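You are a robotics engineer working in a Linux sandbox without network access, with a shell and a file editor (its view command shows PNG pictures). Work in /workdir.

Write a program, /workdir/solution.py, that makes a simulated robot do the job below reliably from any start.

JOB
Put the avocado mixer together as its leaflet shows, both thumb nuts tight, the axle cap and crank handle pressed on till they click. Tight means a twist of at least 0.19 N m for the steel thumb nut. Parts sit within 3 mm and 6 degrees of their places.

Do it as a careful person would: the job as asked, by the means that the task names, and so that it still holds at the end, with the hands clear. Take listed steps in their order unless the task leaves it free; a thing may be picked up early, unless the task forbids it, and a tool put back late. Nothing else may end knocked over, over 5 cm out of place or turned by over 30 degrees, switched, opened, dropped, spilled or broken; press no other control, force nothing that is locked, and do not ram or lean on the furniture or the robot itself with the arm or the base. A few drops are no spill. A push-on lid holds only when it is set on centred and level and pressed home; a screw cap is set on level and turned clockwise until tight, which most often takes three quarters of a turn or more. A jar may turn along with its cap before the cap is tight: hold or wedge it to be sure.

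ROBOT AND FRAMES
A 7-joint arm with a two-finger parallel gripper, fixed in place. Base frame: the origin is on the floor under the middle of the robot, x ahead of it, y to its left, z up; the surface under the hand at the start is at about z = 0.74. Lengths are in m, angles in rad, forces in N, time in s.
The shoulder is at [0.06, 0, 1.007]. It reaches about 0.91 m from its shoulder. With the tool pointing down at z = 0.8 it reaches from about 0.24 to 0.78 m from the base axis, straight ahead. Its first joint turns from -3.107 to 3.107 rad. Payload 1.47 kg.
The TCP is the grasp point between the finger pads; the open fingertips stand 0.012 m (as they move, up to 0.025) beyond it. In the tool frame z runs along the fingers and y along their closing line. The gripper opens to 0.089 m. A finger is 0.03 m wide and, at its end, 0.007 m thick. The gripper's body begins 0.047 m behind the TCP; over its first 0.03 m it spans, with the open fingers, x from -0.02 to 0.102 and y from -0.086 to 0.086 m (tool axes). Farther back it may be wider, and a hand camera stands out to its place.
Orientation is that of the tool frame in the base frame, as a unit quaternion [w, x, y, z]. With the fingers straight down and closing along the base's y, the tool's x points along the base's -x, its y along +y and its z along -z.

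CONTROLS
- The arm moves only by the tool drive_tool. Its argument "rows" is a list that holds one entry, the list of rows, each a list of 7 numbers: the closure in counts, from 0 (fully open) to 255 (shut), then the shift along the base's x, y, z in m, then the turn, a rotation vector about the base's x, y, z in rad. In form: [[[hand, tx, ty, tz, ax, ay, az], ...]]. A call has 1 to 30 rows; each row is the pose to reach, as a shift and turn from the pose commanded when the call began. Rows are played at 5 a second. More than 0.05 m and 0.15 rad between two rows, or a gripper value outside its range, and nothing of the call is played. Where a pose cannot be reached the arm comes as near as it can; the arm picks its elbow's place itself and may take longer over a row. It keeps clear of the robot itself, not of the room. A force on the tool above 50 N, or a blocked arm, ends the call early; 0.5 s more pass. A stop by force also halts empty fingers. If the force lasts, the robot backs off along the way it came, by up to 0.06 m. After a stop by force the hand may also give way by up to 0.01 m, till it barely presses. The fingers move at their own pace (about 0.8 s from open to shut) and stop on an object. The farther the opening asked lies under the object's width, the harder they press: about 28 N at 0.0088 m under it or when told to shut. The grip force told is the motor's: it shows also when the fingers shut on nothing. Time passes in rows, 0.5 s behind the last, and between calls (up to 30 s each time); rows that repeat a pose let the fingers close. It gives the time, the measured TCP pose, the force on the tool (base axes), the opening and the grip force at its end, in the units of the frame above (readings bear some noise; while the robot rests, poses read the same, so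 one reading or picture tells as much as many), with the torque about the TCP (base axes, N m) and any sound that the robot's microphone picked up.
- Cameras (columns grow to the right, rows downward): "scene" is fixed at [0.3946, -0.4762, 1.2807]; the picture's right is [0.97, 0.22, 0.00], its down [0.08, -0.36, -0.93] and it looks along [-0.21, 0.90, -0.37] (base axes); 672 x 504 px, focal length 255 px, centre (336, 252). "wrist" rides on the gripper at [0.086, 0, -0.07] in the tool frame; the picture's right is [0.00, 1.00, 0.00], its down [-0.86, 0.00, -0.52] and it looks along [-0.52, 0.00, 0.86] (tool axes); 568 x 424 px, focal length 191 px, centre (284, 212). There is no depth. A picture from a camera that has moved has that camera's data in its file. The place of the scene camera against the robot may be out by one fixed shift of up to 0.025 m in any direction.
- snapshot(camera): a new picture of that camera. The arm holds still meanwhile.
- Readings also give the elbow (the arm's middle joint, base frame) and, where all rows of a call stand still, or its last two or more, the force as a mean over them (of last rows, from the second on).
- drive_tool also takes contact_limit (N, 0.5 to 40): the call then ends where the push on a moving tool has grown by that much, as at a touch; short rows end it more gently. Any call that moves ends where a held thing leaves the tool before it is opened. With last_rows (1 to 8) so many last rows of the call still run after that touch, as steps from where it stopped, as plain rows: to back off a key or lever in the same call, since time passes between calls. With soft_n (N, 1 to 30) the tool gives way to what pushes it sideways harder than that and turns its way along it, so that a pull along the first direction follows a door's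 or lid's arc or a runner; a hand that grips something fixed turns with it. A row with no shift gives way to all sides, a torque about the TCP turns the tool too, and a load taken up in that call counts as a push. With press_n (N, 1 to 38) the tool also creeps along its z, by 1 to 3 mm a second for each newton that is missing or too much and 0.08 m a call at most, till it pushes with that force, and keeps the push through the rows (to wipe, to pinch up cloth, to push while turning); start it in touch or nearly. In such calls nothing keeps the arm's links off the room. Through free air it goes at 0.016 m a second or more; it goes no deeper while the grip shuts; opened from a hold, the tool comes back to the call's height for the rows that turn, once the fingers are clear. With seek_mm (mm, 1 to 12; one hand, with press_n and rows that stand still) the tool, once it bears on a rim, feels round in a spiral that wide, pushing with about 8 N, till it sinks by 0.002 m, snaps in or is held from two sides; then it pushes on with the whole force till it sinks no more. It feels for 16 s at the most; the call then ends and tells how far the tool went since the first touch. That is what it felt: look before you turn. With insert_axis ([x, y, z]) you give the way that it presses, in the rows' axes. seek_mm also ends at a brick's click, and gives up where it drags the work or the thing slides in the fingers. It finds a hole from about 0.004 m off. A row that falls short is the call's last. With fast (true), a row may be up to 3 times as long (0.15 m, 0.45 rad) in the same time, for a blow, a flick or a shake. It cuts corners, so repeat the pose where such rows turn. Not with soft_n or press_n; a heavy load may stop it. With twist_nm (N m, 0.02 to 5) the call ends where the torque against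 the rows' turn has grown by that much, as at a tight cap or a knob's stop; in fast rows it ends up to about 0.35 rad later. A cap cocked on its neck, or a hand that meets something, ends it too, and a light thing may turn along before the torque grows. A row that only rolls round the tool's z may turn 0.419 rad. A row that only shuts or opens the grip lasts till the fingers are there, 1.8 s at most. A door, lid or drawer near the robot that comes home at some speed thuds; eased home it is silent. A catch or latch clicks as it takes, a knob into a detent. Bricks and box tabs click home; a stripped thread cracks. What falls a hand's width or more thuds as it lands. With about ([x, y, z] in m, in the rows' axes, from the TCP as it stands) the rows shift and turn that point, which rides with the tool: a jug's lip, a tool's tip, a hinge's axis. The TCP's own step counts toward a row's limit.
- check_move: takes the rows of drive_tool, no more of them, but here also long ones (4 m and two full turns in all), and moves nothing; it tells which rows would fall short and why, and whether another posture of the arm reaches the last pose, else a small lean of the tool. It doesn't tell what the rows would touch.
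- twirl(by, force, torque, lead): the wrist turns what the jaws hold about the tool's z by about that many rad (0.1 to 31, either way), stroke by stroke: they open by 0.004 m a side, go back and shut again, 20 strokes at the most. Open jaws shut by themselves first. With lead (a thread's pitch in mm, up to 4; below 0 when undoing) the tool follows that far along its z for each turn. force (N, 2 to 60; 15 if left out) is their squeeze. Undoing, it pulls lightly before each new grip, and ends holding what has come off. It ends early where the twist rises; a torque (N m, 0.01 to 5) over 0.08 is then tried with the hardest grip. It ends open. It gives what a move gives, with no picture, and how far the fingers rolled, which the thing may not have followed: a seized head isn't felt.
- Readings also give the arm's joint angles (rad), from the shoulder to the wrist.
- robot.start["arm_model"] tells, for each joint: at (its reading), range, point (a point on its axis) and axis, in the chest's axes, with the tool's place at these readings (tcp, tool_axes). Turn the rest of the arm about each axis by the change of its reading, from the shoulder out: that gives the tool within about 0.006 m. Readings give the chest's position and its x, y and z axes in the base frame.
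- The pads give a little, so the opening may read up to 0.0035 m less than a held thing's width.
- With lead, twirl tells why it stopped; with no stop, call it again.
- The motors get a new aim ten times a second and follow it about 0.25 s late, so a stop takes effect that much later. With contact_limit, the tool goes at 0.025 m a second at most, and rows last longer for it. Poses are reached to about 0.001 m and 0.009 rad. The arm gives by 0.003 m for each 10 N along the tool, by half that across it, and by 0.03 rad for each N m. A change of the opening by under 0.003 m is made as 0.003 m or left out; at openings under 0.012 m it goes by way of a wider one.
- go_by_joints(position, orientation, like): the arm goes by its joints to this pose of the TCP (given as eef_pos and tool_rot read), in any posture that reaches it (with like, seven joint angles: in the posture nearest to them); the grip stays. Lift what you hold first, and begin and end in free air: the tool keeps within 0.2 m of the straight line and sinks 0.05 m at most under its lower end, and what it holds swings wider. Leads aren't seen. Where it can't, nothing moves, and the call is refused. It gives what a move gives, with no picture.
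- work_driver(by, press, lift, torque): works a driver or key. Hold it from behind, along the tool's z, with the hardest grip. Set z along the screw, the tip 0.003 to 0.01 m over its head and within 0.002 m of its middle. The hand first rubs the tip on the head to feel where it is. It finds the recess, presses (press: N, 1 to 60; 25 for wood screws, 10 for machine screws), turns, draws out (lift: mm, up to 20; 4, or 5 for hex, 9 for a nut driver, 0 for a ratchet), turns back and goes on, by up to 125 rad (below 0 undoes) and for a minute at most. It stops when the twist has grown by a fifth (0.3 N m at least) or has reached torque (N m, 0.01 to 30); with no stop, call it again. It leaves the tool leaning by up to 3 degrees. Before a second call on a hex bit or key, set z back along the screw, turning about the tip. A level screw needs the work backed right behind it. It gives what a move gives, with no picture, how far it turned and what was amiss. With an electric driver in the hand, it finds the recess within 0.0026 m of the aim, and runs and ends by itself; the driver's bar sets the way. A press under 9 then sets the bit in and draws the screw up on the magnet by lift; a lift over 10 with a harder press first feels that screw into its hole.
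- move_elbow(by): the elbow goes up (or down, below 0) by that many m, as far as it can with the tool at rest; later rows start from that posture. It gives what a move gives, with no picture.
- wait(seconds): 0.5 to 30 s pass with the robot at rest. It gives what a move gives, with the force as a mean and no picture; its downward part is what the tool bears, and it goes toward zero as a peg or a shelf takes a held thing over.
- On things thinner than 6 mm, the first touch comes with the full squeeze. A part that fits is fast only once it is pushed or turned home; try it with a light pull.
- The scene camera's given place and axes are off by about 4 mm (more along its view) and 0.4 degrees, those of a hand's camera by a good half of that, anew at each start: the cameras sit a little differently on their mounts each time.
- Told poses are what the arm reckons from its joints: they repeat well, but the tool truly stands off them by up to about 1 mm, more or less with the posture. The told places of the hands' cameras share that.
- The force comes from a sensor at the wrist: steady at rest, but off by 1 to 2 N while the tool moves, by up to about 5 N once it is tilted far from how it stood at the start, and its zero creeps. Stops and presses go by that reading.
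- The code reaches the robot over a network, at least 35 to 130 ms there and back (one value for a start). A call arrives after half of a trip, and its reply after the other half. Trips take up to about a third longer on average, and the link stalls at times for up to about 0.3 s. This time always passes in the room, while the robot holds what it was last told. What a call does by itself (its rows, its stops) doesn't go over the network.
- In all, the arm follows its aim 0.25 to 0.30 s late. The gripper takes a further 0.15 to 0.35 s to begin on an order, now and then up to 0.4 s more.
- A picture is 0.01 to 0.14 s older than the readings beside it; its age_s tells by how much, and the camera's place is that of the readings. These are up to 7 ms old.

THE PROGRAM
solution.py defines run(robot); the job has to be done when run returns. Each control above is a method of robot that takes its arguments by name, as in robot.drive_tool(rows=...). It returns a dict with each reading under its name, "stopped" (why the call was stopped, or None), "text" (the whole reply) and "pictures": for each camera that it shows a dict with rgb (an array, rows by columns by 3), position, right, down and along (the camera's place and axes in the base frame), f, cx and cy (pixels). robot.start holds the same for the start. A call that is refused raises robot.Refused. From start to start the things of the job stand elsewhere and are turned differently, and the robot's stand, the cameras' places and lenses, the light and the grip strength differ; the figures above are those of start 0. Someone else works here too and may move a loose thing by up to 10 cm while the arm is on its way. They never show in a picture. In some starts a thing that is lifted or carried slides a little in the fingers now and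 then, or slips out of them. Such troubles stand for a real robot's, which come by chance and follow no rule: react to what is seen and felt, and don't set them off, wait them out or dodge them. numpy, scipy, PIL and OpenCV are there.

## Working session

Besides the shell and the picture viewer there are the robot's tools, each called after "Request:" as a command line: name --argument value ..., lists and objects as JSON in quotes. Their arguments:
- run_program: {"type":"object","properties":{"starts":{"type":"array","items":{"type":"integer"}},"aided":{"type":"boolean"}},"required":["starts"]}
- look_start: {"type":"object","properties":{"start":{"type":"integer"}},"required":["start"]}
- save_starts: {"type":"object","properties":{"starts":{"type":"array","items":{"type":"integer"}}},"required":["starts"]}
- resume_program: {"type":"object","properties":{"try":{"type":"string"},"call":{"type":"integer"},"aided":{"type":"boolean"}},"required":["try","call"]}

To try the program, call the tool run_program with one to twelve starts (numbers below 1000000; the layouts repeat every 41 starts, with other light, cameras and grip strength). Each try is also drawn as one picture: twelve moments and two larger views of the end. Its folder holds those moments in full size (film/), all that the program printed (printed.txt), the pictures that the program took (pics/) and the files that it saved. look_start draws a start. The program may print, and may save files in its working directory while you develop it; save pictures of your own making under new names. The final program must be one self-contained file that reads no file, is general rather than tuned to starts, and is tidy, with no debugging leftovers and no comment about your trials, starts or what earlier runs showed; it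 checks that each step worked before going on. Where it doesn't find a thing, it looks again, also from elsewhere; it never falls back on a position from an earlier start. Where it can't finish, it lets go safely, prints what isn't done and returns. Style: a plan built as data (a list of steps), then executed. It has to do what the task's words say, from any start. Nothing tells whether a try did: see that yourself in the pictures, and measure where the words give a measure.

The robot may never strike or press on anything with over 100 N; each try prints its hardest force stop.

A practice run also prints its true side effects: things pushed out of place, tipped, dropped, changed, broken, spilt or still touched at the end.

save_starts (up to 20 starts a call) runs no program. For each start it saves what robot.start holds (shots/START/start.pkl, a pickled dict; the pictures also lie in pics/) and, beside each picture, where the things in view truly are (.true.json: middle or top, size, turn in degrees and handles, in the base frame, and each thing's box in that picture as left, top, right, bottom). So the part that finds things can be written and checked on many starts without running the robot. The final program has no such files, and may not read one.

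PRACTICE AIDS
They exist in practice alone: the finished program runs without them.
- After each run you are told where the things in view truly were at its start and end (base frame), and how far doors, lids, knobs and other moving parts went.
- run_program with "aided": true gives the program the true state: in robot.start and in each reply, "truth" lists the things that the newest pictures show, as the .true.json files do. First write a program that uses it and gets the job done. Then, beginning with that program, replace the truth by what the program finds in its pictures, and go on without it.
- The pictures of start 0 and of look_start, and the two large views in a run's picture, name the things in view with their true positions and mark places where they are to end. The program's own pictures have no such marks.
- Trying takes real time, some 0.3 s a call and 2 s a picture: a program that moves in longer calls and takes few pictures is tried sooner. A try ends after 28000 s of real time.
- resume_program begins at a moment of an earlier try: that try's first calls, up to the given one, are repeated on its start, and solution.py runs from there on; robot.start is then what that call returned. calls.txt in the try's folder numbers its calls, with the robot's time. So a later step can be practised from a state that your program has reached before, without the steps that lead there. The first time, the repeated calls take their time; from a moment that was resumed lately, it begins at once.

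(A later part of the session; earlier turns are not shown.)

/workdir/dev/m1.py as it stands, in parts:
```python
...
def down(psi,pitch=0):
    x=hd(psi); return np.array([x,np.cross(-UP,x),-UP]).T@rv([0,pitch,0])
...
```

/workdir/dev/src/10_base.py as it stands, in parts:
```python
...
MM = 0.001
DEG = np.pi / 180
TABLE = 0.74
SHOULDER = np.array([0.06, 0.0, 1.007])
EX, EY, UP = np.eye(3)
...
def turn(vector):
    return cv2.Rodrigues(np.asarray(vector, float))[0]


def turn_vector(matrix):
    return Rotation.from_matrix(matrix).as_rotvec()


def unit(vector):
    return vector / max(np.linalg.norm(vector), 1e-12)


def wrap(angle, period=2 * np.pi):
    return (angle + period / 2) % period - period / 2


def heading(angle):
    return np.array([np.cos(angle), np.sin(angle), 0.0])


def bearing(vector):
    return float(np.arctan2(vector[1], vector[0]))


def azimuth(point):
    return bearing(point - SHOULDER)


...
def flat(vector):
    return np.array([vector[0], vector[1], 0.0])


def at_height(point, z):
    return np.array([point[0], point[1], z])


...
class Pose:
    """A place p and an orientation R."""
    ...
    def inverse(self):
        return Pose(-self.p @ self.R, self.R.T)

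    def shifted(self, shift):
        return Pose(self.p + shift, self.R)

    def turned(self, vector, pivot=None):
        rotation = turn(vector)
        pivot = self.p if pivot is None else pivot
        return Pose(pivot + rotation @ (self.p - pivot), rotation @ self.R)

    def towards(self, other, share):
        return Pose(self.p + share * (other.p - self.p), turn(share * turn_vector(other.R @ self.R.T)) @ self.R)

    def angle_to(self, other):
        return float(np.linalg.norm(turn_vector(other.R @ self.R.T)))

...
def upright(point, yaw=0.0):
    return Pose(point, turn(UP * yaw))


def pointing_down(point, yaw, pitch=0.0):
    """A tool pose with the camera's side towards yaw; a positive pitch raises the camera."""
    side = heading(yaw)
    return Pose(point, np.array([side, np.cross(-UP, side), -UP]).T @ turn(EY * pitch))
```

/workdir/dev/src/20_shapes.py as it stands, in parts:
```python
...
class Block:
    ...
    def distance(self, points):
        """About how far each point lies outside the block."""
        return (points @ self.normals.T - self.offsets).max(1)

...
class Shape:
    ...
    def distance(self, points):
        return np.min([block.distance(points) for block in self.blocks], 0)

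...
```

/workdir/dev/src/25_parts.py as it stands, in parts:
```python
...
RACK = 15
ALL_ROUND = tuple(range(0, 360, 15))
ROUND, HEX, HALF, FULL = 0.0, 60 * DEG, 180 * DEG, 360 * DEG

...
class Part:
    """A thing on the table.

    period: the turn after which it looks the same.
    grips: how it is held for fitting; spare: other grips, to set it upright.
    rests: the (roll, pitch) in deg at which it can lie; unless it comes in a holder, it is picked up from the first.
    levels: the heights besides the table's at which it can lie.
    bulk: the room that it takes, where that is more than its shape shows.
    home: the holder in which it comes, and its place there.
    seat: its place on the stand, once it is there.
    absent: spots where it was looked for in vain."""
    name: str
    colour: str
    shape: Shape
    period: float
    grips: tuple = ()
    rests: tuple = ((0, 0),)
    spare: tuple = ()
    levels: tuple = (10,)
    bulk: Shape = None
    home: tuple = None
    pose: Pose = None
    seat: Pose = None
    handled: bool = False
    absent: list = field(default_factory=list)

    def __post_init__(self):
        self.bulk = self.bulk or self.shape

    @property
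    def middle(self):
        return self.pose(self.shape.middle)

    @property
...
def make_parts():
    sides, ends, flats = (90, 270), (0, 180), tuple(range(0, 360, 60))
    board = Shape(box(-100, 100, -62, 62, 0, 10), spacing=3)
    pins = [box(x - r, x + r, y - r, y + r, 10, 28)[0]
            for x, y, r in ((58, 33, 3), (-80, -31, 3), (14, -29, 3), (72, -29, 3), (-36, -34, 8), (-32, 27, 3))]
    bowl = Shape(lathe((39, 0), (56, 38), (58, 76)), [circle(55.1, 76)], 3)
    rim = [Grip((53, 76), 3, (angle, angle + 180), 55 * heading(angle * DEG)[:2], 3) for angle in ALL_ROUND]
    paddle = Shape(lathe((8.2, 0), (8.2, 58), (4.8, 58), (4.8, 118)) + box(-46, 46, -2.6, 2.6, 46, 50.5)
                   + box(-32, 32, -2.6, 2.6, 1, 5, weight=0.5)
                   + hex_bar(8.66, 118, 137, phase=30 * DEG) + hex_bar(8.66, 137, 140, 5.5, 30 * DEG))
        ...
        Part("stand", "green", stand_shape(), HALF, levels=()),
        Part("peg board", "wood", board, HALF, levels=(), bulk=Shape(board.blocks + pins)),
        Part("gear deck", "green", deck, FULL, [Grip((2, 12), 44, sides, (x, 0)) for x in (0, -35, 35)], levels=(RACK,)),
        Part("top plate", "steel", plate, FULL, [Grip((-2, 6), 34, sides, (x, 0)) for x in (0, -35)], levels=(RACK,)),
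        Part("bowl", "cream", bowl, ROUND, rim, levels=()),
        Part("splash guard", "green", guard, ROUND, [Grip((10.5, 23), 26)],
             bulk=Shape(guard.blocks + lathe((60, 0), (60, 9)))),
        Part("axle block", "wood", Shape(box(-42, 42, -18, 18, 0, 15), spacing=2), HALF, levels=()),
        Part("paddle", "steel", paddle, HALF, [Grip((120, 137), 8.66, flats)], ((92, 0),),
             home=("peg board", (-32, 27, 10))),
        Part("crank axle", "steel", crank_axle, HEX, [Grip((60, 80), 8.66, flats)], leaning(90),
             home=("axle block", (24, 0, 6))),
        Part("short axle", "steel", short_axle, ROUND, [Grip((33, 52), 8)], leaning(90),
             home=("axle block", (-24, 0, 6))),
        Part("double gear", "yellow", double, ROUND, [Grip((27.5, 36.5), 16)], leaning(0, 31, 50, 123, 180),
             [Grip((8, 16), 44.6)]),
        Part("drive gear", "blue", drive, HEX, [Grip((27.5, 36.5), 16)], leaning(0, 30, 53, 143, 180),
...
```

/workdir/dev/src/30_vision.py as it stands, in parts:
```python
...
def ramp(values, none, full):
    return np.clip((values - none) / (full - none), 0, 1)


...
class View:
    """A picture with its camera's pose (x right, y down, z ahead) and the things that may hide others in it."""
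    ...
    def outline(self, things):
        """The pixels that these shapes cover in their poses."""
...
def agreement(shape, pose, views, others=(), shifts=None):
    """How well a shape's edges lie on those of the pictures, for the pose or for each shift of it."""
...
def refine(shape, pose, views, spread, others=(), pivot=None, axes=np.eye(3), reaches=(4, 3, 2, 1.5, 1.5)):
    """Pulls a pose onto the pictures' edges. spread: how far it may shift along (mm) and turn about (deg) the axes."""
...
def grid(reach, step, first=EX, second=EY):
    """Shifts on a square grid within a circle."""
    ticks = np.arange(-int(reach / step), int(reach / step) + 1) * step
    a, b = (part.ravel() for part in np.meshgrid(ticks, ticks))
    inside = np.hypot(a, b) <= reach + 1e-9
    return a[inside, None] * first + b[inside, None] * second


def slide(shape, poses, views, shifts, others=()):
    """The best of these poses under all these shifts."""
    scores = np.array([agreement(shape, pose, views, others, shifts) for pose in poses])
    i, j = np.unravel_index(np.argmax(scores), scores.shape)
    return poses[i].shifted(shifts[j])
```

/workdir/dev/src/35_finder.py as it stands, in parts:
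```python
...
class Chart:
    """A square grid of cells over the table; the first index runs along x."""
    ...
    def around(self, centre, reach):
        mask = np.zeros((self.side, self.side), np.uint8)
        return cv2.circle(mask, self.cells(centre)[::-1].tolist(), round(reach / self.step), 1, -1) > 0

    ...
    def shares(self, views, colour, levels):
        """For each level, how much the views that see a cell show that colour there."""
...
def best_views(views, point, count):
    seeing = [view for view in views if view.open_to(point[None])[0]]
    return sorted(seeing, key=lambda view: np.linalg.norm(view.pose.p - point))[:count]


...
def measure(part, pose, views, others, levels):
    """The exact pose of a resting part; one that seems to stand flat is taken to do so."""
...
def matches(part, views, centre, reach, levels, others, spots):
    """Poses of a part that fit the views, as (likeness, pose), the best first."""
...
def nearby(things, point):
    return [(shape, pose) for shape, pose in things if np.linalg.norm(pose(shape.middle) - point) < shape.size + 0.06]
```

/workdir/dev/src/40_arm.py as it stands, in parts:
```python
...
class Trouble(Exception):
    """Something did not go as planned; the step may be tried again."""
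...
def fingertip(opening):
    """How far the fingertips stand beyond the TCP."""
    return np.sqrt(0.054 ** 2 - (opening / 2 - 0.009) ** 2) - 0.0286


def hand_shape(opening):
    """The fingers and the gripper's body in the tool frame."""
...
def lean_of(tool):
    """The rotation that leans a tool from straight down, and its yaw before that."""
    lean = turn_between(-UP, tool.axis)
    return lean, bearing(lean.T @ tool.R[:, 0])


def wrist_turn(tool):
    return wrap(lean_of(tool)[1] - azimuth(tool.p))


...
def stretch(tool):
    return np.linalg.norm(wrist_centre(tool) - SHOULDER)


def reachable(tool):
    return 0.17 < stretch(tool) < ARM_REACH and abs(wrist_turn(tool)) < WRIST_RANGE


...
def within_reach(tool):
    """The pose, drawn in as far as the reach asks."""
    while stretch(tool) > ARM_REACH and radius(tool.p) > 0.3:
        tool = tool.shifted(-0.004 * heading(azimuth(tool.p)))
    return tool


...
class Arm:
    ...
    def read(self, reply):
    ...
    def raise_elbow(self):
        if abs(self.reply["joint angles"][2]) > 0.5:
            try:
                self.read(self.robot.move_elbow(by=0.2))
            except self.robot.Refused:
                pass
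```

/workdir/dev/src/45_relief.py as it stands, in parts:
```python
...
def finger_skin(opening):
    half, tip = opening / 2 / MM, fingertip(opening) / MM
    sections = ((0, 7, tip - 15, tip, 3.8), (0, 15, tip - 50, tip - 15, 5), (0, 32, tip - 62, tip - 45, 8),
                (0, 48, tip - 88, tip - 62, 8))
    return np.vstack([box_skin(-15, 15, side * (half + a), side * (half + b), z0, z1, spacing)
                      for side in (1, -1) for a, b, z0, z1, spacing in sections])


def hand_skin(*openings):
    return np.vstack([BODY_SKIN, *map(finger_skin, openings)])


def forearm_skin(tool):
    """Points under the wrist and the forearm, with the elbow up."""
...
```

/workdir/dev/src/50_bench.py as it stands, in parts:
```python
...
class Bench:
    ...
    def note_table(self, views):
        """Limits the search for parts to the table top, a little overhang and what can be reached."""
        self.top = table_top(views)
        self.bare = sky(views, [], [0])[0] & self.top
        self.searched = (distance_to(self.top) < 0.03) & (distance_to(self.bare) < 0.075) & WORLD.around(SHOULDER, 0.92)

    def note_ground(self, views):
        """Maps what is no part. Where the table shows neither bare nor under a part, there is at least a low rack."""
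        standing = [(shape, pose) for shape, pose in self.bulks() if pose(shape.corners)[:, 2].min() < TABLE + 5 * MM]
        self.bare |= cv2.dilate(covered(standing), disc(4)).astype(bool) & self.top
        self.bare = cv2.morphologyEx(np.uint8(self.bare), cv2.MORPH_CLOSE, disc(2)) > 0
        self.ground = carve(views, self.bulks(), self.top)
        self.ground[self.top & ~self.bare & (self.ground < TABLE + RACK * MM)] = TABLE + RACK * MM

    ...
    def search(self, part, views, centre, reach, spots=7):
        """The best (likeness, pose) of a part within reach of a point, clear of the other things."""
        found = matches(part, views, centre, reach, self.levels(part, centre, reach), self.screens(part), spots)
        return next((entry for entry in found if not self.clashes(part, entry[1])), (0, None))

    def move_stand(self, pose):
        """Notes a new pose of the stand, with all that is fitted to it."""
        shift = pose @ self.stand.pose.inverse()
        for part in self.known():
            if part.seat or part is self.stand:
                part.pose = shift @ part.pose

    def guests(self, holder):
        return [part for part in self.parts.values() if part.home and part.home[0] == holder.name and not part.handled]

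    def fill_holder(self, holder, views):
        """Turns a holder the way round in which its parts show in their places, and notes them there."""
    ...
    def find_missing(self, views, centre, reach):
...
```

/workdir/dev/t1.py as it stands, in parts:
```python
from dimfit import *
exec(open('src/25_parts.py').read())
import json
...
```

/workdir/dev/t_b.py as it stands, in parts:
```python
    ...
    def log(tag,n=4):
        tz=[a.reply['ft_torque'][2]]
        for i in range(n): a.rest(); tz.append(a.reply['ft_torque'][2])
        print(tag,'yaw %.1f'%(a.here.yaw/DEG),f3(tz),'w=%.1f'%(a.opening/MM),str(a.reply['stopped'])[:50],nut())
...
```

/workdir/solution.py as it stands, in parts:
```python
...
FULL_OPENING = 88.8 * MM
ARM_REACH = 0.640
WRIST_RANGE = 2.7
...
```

```bash
cd /workdir/dev; cat > src/60_eye.py <<'E'


# ---------------------------------------------------------------- looking

CAMERA = np.array([0.086, 0.0, -0.07])
ANY_HAND = hand_skin(14 * MM, 50 * MM, FULL_OPENING)
SURVEY_HEIGHT = 1.04
SURVEY_RINGS = ((0.42, 90, (62, 34, 6, -22)), (0.63, -90, (-58, -36, -14, 8, 30)))


def first_direction(views):
    """The azimuth at which the views show green things on the blue table."""
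    chart = Chart(SHOULDER, 0.9, 0.01)
    green, table = (cv2.blur(chart.shares(views, colour, [TABLE + 0.01])[0], (size, size))
                    for colour, size in (("green", 15), ("table", 41)))
    return azimuth(chart.places().reshape(-1, 3)[np.argmax(green * table)])


def raised(tool, relief):
    """The pose, raised till the hand is well clear at any opening."""
    points = np.vstack([tool(ANY_HAND), forearm_skin(tool)])
    return tool.shifted(UP * max(0, relief.depth(relief.wide, points) + 13 * MM))


def viewpoint(point, yaw, beyond, height, relief):
    """A tool pose with the camera that high over a point and that far beyond it, or as near to that as can be."""
    for pitch, back in ((0, 0), (14, 0), (28, 0.035), (42, 0.08)):
        tool = pointing_down(np.zeros(3), yaw, pitch * DEG)
        tool = raised(tool.shifted(point + (beyond - back) * heading(yaw) + height * UP - tool(CAMERA)), relief)
        if reachable(tool):
            return tool
    return raised(within_reach(tool), relief)


class Eye:
    """Takes pictures with the hand camera and keeps the bench true to them."""

    def __init__(self, pilot):
        self.pilot, self.arm, self.bench = pilot, pilot.arm, pilot.bench
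        self.correction = Pose()
        self.direction = first_direction([View(picture) for picture in self.arm.robot.start["pictures"].values()])
        self.overview = []

    def shoot(self):
        screens = [(hand_shape(self.arm.opening), self.arm.here)]
        return View(self.arm.robot.snapshot(camera="wrist")["pictures"]["wrist"], self.correction, screens)

    def shoot_from(self, tools):
        views = []
        for tool in tools:
            self.pilot.go(tool)
            self.arm.raise_elbow()
            views.append(self.shoot())
        return views

    def look_at(self, point, height=0.125):
        """Two views of a point, one from above and one aslant."""
        relief, outward = self.bench.relief(), azimuth(point)
        side = np.sign(wrap(lean_of(self.arm.aim)[1] - outward)) or 1
        return self.shoot_from(viewpoint(point, outward + way * 35 * DEG, beyond, height, relief)
                               for way, beyond in ((side, 0.055), (-side, 0.0)))

    def look_round(self):
        """Views of the whole table."""
        relief = self.bench.relief()
        self.overview = self.shoot_from(
            within_reach(raised(pointing_down(at_height(SHOULDER + r * heading(az), SURVEY_HEIGHT), az + roll * DEG), relief))
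            for r, roll, angles in SURVEY_RINGS for az in self.direction + np.array(angles) * DEG)
        self.bench.note_table(self.overview)

    def find_stand(self):
        stand = self.bench.stand
        for direction in (self.direction, 45 * DEG, -45 * DEG, 110 * DEG, -110 * DEG):
            self.direction = direction
            self.look_round()
            score, pose = self.bench.search(stand, self.overview, SHOULDER + 0.45 * heading(direction), 0.6)
            if score > 0.08:
                break
        else:
            raise Trouble("the stand is nowhere to be seen")
        if abs(wrap(azimuth(pose.p) - self.direction)) > 15 * DEG:
            self.direction = azimuth(pose.p)
            self.look_round()
        self.correction = calibrate([(stand.shape, pose, np.array([4, 4, 0.01, 0.01, 0.01, 2]))], best_views(self.overview, pose.p, 5))
        self.apply_correction(self.overview)
        stand.pose = refine(stand.shape, upright(at_height(pose.p, TABLE), pose.yaw), best_views(self.overview, pose.p, 5), ON_TABLE)

    def apply_correction(self, views):
        for view in views:
            view.pose = view.told @ self.correction

    def take_stock(self):
        """Finds all loose things in the overview and maps the rest."""
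        for part in self.bench.known(self.bench.stand):
            if not part.seat:
                part.pose = None
        self.bench.find_missing(self.overview, SHOULDER + 0.45 * heading(self.direction), 0.6)
        self.bench.note_ground(self.overview)

    def calibrate(self):
        """Finds the camera's offset by rolling the hand close over a bar."""
        bench, stand = self.bench, self.bench.stand
        for bar in (bench.parts["top plate"], bench.parts["gear deck"]):
            if bar.pose:
                relief, outward = bench.relief(), azimuth(bar.middle)
                views = self.shoot_from(raised(pointing_down(bar.middle + 0.06 * UP, outward + roll * DEG), relief)
                                        for roll in (-135, -45, 45, 135))
                if self.examine(bar, views):
                    things = [(stand.shape, stand.pose, np.array(ON_TABLE)), (bar.shape, bar.pose, np.array([3, 3, 3, 2, 2, 2]))]
                    self.correction = calibrate(things, views + best_views(self.overview, stand.pose.p, 6))
                    return self.apply_correction(self.overview)

    def examine(self, part, views):
        """Measures a part where it is thought to be. Returns whether it is there."""
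        bench, spot = self.bench, part.middle
        others = nearby(bench.screens(part), spot)
        if part.home and not part.handled:
            levels = [TABLE + part.home[1][2] * MM]
            turns = [part.pose.turned(UP * angle * DEG) for angle in (range(-6, 7, 3) if part.period == HALF else [0])]
            pose = slide(part.shape, turns, views, grid(12 * MM, 1 * MM), others)
        else:
            levels = TABLE + np.array([0, *part.levels]) * MM
            score, pose = bench.search(part, views, spot, 0.025, spots=2)
            log("   search", part.name, "%.2f" % score)  #D
            if score < 0.12 or (score < 0.5 and self.mistaken(part, score, views)):
                return False
        part.pose = measure(part, pose, views, others, levels)
        part.fit = agreement(part.shape, part.pose, views, others)
        return part.fit > 0.27

    def mistaken(self, part, score, views):
        """Whether another loose part fits better where this one is thought to be; that one is then noted there."""
        spot, part.pose = part.middle, None
        for rival in self.bench.parts.values():
            if rival.colour == part.colour and rival.shape is not part.shape and rival.grips and not (rival.seat or rival.home):
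                better, pose = self.bench.search(rival, views, spot, 0.015, spots=1)
                if better > 1.1 * score and np.linalg.norm(pose(rival.shape.middle) - spot) < 0.015:
                    rival.pose, rival.absent = pose, []
                    return True
        return False

    def relocate(self, part, views, centre, reach):
        """Looks for a part round a point; one that came in a holder is first sought by that."""
        bench = self.bench
        part.pose = None
        if part.home and not part.handled:
            holder = bench.parts[part.home[0]]
            for guest in bench.guests(holder):
                guest.pose = None
            score, pose = bench.search(holder, views, centre, reach + 0.05)
            if score > 0.08:
                holder.pose = pose
                bench.fill_holder(holder, views)
        else:
            score, pose = bench.search(part, views, centre, reach)
            part.pose = pose if score > 0.06 else None

    def locate(self, part):
        """Finds the exact pose of a loose part, looking ever more widely if it isn't where it was."""
        for attempt in range(9):
            if attempt in (1, 2) and part.last_seen is not None:
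                self.relocate(part, self.look_at(at_height(part.last_seen, TABLE), 0.17 + 0.06 * attempt), part.last_seen, 0.15 * attempt)
            elif attempt in (4, 7):
                part.absent, part.handled = [], part.handled or attempt == 7
                self.direction += (5 if attempt == 4 else -10) * DEG
                self.look_round()
                self.take_stock()
            elif attempt:
                self.relocate(part, self.overview, SHOULDER + 0.45 * heading(self.direction), 0.6)
            if part.pose:
                spot = part.middle
                if self.examine(part, self.look_at(at_height(spot, part.pose(part.shape.corners)[:, 2].max()))):
                    part.absent, part.last_seen = [], part.middle
                    return
                log("   not at", part.name, spot.round(3), attempt)  #D
                part.pose, part.last_seen = None, spot if attempt == 0 else part.last_seen
                part.absent += [spot] if attempt else []
        raise Trouble("it is nowhere to be seen")

    def still_there(self, part):
        """Whether a new picture shows the part where it was measured."""
        views, others = [self.shoot()], nearby(self.bench.screens(part), part.middle)
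        shifts = grid(8 * MM, 0.8 * MM)
        scores = agreement(part.shape, part.pose, views, others, shifts)
        close = scores[np.linalg.norm(shifts, axis=1) < 2.5 * MM].max()
        log("   there? %.2f of %.2f, fit %.2f" % (close, scores.max(), part.fit), (shifts[scores.argmax()] / MM).round(1))  #D
        return close > max(0.85 * scores.max(), 0.45 * part.fit)

    def check_hold(self):
        """Corrects the pose of the part in the fingers, if a picture shows that it has slid."""
        pilot, tool, view = self.pilot, self.arm.here, self.shoot()
        shape, pivot, believed = pilot.part.shape, pilot.grasp.contact, tool @ pilot.hold
        spread = (1, 2, 0.5, 2, 2, 0.3) if pilot.grasp.grip.wall else (0.7, 0.5, 0.5, 0.3, 1.5, 0.3)
        turns = [believed.turned(tool.R[:, 1] * angle * DEG, believed(pivot)) for angle in range(-16, 17, 2)]
        slid = slide(shape, turns, [view], np.arange(-14, 4)[:, None] * MM * UP)
        kept, slid = (refine(shape, pose, [view], spread, pivot=pivot, axes=tool.R, reaches=(3, 2, 1.5, 1.5)) for pose in (believed, slid))
        scores = [agreement(shape, pose, [view]) for pose in (kept, slid)]
        pose = slid if scores[1] > 1.15 * scores[0] else kept
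        log("   hold %.2f %.2f" % tuple(scores), *(((p(pivot) - believed(pivot)) @ tool.R / MM).round(1) for p in (kept, slid)), *((turn_vector(p.R @ believed.R.T) @ tool.R / DEG).round(1) for p in (kept, slid)))  #D
        if pilot.grasp.grip.wall or np.linalg.norm(pose(shape.corners) - believed(shape.corners), axis=1).max() > 2 * MM:
            pilot.hold = tool.inverse() @ pose
        view.clear &= 1 - view.outline([(pilot.part.bulk, pose)])
        return view

    def stand_fit(self, pose, views):
        fitted = [(part.shape, pose @ part.seat) for part in self.bench.known() if part.seat]
        return agreement(self.bench.stand.shape, pose, views, fitted)

    def stand_stayed(self, view):
        stand = self.bench.stand
        scores = [self.stand_fit(stand.pose.shifted(shift), [view]) for shift in grid(1.5 * MM, 1.5 * MM)]
        log("   stand stayed? %.2f of %.2f" % (max(scores), stand.fit))  #D
        return max(scores) > 0.5 * stand.fit

    def track_stand(self, views, reach=3 * MM):
        """Measures the stand anew, and seeks it farther off if it isn't within reach of where it was."""
        bench, stand = self.bench, self.bench.stand
        fitted = [(part.shape, part.pose) for part in bench.known() if part.seat]
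        turns = [stand.pose.turned(UP * angle) for angle in np.linspace(-1, 1, 2 * int(reach / (2 * MM)) + 1) * reach / 0.12]
        pose = refine(stand.shape, slide(stand.shape, turns, views, grid(reach, 1.5 * MM), fitted), views, ON_TABLE, fitted)
        if self.stand_fit(pose, views) < 0.7 * stand.fit:
            found = matches(stand, views, stand.pose.p, 0.14, {TABLE: bench.searched}, [], 3)
            poses = [upright(at_height(other.p, TABLE), pose.yaw + wrap(other.yaw - pose.yaw, HALF)) for _, other in found]
            pose = max([pose] + [refine(stand.shape, other, views, ON_TABLE) for other in poses], key=lambda p: self.stand_fit(p, views))
        jump = np.linalg.norm(pose(stand.shape.corners) - stand.pose(stand.shape.corners), axis=1).max()
        bench.move_stand(pose if jump > 1.2 * MM or not stand.fit else stand.pose.towards(pose, 0.5))
        stand.fit = self.stand_fit(stand.pose, views)
        log("   stand jump %.1f fit %.2f" % (jump / MM, stand.fit))  #D

    def inspect(self, x=0.0, reach=3 * MM):
        """Looks at the stand, about x along it, and measures it and the parts on it that guide others."""
        bench, stand = self.bench, self.bench.stand
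        top = max([TABLE + 0.12] + [part.top[2] for part in bench.known() if part.seat])
        views = self.look_at(at_height(stand.pose(EX * x), top), 0.13)
        self.track_stand(views, reach)
        for part in bench.known():
            if part.seat and part.name in GUIDES:
                start = upright(stand.pose(part.seat.p), part.pose.yaw)
                spread = (0.7, 0.7, 0.7, 1, 1, 5) if part.name != "gear deck" else (0.7, 0.7, 0.7, 0.5, 0.2, 0.3)
                part.pose = refine(part.shape, start, views, spread, bench.screens(part), pivot=np.zeros(3), reaches=(3, 2, 1.5, 1.5))
        return views

    def seated(self, part, seat, views):
        """Whether the views show a part on its seat. If they show it off its seat, it is noted there."""
        others = nearby(self.bench.screens(part), seat.p)
        high = slide(part.shape, [seat], views, np.arange(3, 80)[:, None] * MM * UP, others)
        poses = [refine(part.shape, pose, views, (1.5, 1.5, 2, 2, 2, 4 if part.period else 0.01), others) for pose in (seat, high)]
        scores = [agreement(part.shape, pose, views, others) for pose in poses]
        best = int(scores[1] > 1.15 * scores[0])
        log("   seated? %.2f %.2f" % tuple(scores), *(((p.p - seat.p) / MM).round(1) for p in poses), "tilt %.1f" % (poses[best].tilt / DEG))  #D
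        part.pose, part.fit = poses[best] if scores[best] > 0.22 else None, scores[best]
        return bool(part.pose) and np.linalg.norm(part.pose.p - seat.p) < 2.8 * MM and part.pose.tilt < 5 * DEG
E
cat > src/70_grasp.py <<'E'


# ---------------------------------------------------------------- choosing grasps

PAD = 15
HIT = 10
MILD = (0, 8, -8, 16, -16, 24, -24)
STEEP = MILD + (34, -34, 45, -45, 55, -55)
INVERTED = (135, -135, 145, -145)


@dataclass
class Grasp:
    """A tool pose in a part's frame, and the middle of the contact there. Grasps of one kind differ only in their direction."""
    grip: Grip
    tool: Pose
    contact: np.ndarray
    kind: tuple

    @property
    def width(self):
        return self.grip.width * MM

    @property
    def opened(self):
        return min(self.width + 12 * MM, FULL_OPENING)

    @property
    def eased(self):
        return max(self.width + 7 * MM, 14 * MM)


def cheapest(options, surcharge, enough):
    """Of (cost, option) pairs, the (total, result) with the least total. surcharge gives an option's
    further cost and its result; it is called for the cheap ones first, until enough of them were possible."""
    best, possible = (np.inf, None), 0
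    for cost, option in sorted(options, key=lambda entry: entry[0]):
        if cost >= best[0] or possible >= enough:
            break
        extra, result = surcharge(option)
        possible += extra < np.inf
        if cost + extra < best[0]:
            best = cost + extra, result
    return best


def pad_places(grip, pitch):
    """Ways to lay the pads on a grip's line at that pitch: (cost, z at which the line meets the pads' end,
    place along that end, z of the contact's middle)."""
    low, high = grip.span
    way = np.sign(np.cos(pitch))
    drift = way * np.sin(pitch)
    for depth, along in itertools.product((0, 1.5, 4, 8, -4), (0, 7, -7, 13, -13)):
        first, last = max(0, -depth), min((PAD - np.sign(drift) * along) / max(abs(drift), 1e-9), high - low - depth)
        middle = (first + last) / 2
        aside = abs(along + drift * middle)
        if last - first >= 4 and aside < 11.5 and (depth >= 0 or not grip.wall):
            z = low + depth if way > 0 else high - depth
            yield 5 / (last - first) - 5 / (high - low) + (aside / PAD) ** 2 + 0.03 * abs(depth), z, along, z + way * middle


def grasps(part, grips, pitches):
    """(cost, grasp) for the ways to take a part with the fingers closing about level."""
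    up = part.pose.R[2]
    level = bearing(up) + 90 * DEG if np.hypot(*up[:2]) > 0.05 else 0
    for grip, pitch in itertools.product(grips, np.array(pitches) * DEG):
        places = list(pad_places(grip, pitch))
        for closing in np.array(grip.closings) * DEG + (level if grip.closings == ALL_ROUND else 0):
            tool = pointing_down(np.zeros(3), closing + 90 * DEG, pitch)
            if grip.wall:
                tool = tool.turned(grip.wall * DEG * unit(np.cross(UP, [*grip.at, 0])))
            if abs(tool.R[:, 1] @ up) < np.sin((32 if grip.closings == FLATS else 12) * DEG) and tool.axis @ up < -np.cos(58 * DEG):
                for cost, z, along, middle in places:
                    tip = np.array([along * MM, 0, fingertip(grip.width * MM)])
                    pose = tool.shifted(np.array([*grip.at, z]) * MM - tool.R @ tip)
                    kind = tuple(np.round(pose.inverse()(np.eye(2, 3, 2)).ravel(), 4) + 0.0)
                    cost += abs(pitch) / (20 * DEG) + 0.5 * (tool.axis @ up + 1) + (0 if grip.wall else abs(grip.at[0]) / 50)
                    yield cost, Grasp(grip, pose, np.array([*grip.at, middle]) * MM, kind)


def fingers_pass(part, grasp):
    """Whether the fingers get straight down to a grasp without meeting the part itself."""
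    if grasp.grip.wall:
        return True
    fingers = grasp.tool(finger_skin(grasp.opened))
    points = np.vstack([grasp.tool(finger_skin(grasp.width + 4 * MM))] + [fingers + part.pose.R[2] * h * MM for h in (5, 11, 18, 26, 35)])
    points = points[np.linalg.norm(points - part.shape.middle, axis=1) < part.shape.size + 2 * MM]
    return not len(points) or part.shape.distance(points).min() > 0.9 * MM


def awkwardness(tool, skin, relief, lift):
    """What speaks against a tool pose from which the hand has to rise by lift; infinite if it is ruled out."""
    if not (reachable(tool) and reachable(tool.shifted(UP * lift))):
        return np.inf
    crowding = relief.crowding(np.vstack([tool(skin), forearm_skin(tool)]) - UP * MM)
    strain = float(ramp(stretch(tool.shifted(UP * lift)), ARM_REACH - 0.02, ARM_REACH) + ramp(abs(wrist_turn(tool)), 2.2, WRIST_RANGE))
    return crowding + strain + 0.1 * abs(wrist_turn(tool)) if crowding < HIT else np.inf


class Planner:
    """Finds a grasp that suits a part both where it lies and where it is to go."""

    def __init__(self, bench):
        self.bench = bench

    def plan(self, part, grips, pitches, places, lift):
        """The best (grasp, tool pose at the destination), or None. places(grasp) lists (cost, tool pose) there."""
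        relief, known = self.bench.relief(part), {}

        def surcharge(grasp):
            tool = part.pose @ grasp.tool
            cost = awkwardness(tool, hand_skin(grasp.width, grasp.opened), relief, 0.035) if reachable(tool) else np.inf
            if cost == np.inf or not fingers_pass(part, grasp):
                return np.inf, None
            cost += sum(3 for failed in part.failed if tool.angle_to(failed) < 25 * DEG)
            if part.period or grasp.kind not in known:
                skin = hand_skin(grasp.width, grasp.eased)
                known[grasp.kind] = cheapest(places(grasp), lambda there: (awkwardness(there, skin, relief, lift), there), 30)
            return cost + known[grasp.kind][0], (grasp, known[grasp.kind][1])

        best = cheapest(grasps(part, grips, pitches), surcharge, 60)
        log("   plan", part.name, len(pitches), "%.1f" % best[0], *(["pitch %.0f" % (np.arcsin(best[1][0].tool.R[2, 0]) / DEG), best[1][0].grip.width, (best[1][0].contact / MM).round(1), "roll %.0f %.0f" % (wrist_turn(part.pose @ best[1][0].tool) / DEG, wrist_turn(best[1][1]) / DEG)] if best[1] else []))  #D
        return best[1]

    def to_seat(self, part, seat, entry, pitches):
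        """A plan to bring a part straight down on its seat, turned any way that its symmetry allows."""
        relief, skin = self.bench.relief(part), seat(part.bulk.skin)
        inward = -heading(azimuth(seat.p))
        lift = max(entry, *(relief.depth(relief.exact, skin + inward * gap) for gap in (0.02, 0.04, 0.06))) + 10 * MM
        seats = [seat @ upright(np.zeros(3), yaw) for yaw in np.arange(0, FULL - 0.01, part.period or 15 * DEG)]
        return self.plan(part, part.grips, pitches, lambda grasp: [(0, turned @ grasp.tool) for turned in seats], lift)

    def free_spots(self, part, near):
        """(cost, point) of bare spots within easy reach on which a part can be set down."""
        room, places = self.bench.room(part), WORLD.places()
        spare = room - np.linalg.norm((part.bulk.corners - part.bulk.middle)[:, :2], axis=1).max()
        reach = np.linalg.norm((places - SHOULDER)[..., :2], axis=-1)
        cost = 3 * np.linalg.norm(places - flat(near), axis=-1) + 2 * ramp(spare, 0.06, 0.005) + 2 * ramp(reach, 0.6, 0.68)
        cost[(spare < 5 * MM) | (reach < 0.33) | (reach > 0.68)] = np.inf
        spots = []
        while len(spots) < 4 and cost.min() < np.inf:
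            cell = np.unravel_index(np.argmin(cost), cost.shape)
            spots.append((float(cost[cell]), at_height(places[cell], TABLE)))
            cost[WORLD.around(places[cell], 0.06)] = np.inf
        return spots

    @staticmethod
    def rests_on(part, grasp, spots, lying_down):
        """(cost, tool pose) for setting a grasped part on these spots, upright or lying, from a little height if need be."""
        closing = grasp.tool.R[:, 1]
        rest = Pose(R=turn(closing * 90 * DEG * np.sign(np.cross(grasp.tool.axis, -UP) @ closing)) if lying_down else None)
        rest = rest.shifted(-at_height(rest(part.shape.middle), rest(part.shape.corners)[:, 2].min()))
        return [(cost + 0.4 * drop, upright(spot + UP * drop * MM, yaw) @ rest @ grasp.tool)
                for cost, spot in spots for drop in (0, 3.5, 7) for yaw in np.arange(12) * 30 * DEG]

    def to_table(self, part):
        """A plan to set a part upright within easy reach; one that stands on its head is first laid on its side."""
        spots, inverted = self.free_spots(part, part.middle), part.pose.tilt > 112 * DEG
        pitches = INVERTED + (110, -110, 90, -90) if inverted else STEEP
        return self.plan(part, [*part.grips, *part.spare], pitches, lambda grasp: self.rests_on(part, grasp, spots, inverted), 0.04)
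E
python - <<'E'
p='src/25_parts.py'; s=open(p).read()
s=s.replace('''ALL_ROUND = tuple(range(0, 360, 15))
''','''ALL_ROUND, FLATS = tuple(range(0, 360, 15)), tuple(range(0, 360, 60))
GUIDES = ("paddle", "gear deck", "short axle", "crank axle", "crank arm")
ON_TABLE = (3, 3, 0.001, 0.001, 0.001, 1.5)
''')
s=s.replace('''    sides, ends, flats = (90, 270), (0, 180), tuple(range(0, 360, 60))''','''    sides, ends = (90, 270), (0, 180)''').replace('8.66, flats)','8.66, FLATS)')
s=s.replace('''    seat: its place on the stand, once it is there.
    absent: spots where it was looked for in vain."""''','''    seat: its place on the stand, once it is there.
    fit: how well its edges agreed with the pictures when it was last measured.
    absent: spots where it was looked for in vain; failed: tool poses in which it was grasped in vain."""''')
s=s.replace('''    absent: list = field(default_factory=list)
''','''    fit: float = 0.0
    last_seen: np.ndarray = None
    absent: list = field(default_factory=list)
    failed: list = field(default_factory=list)
''')
open(p,'w').write(s)
E
```

```text
(no output)
```

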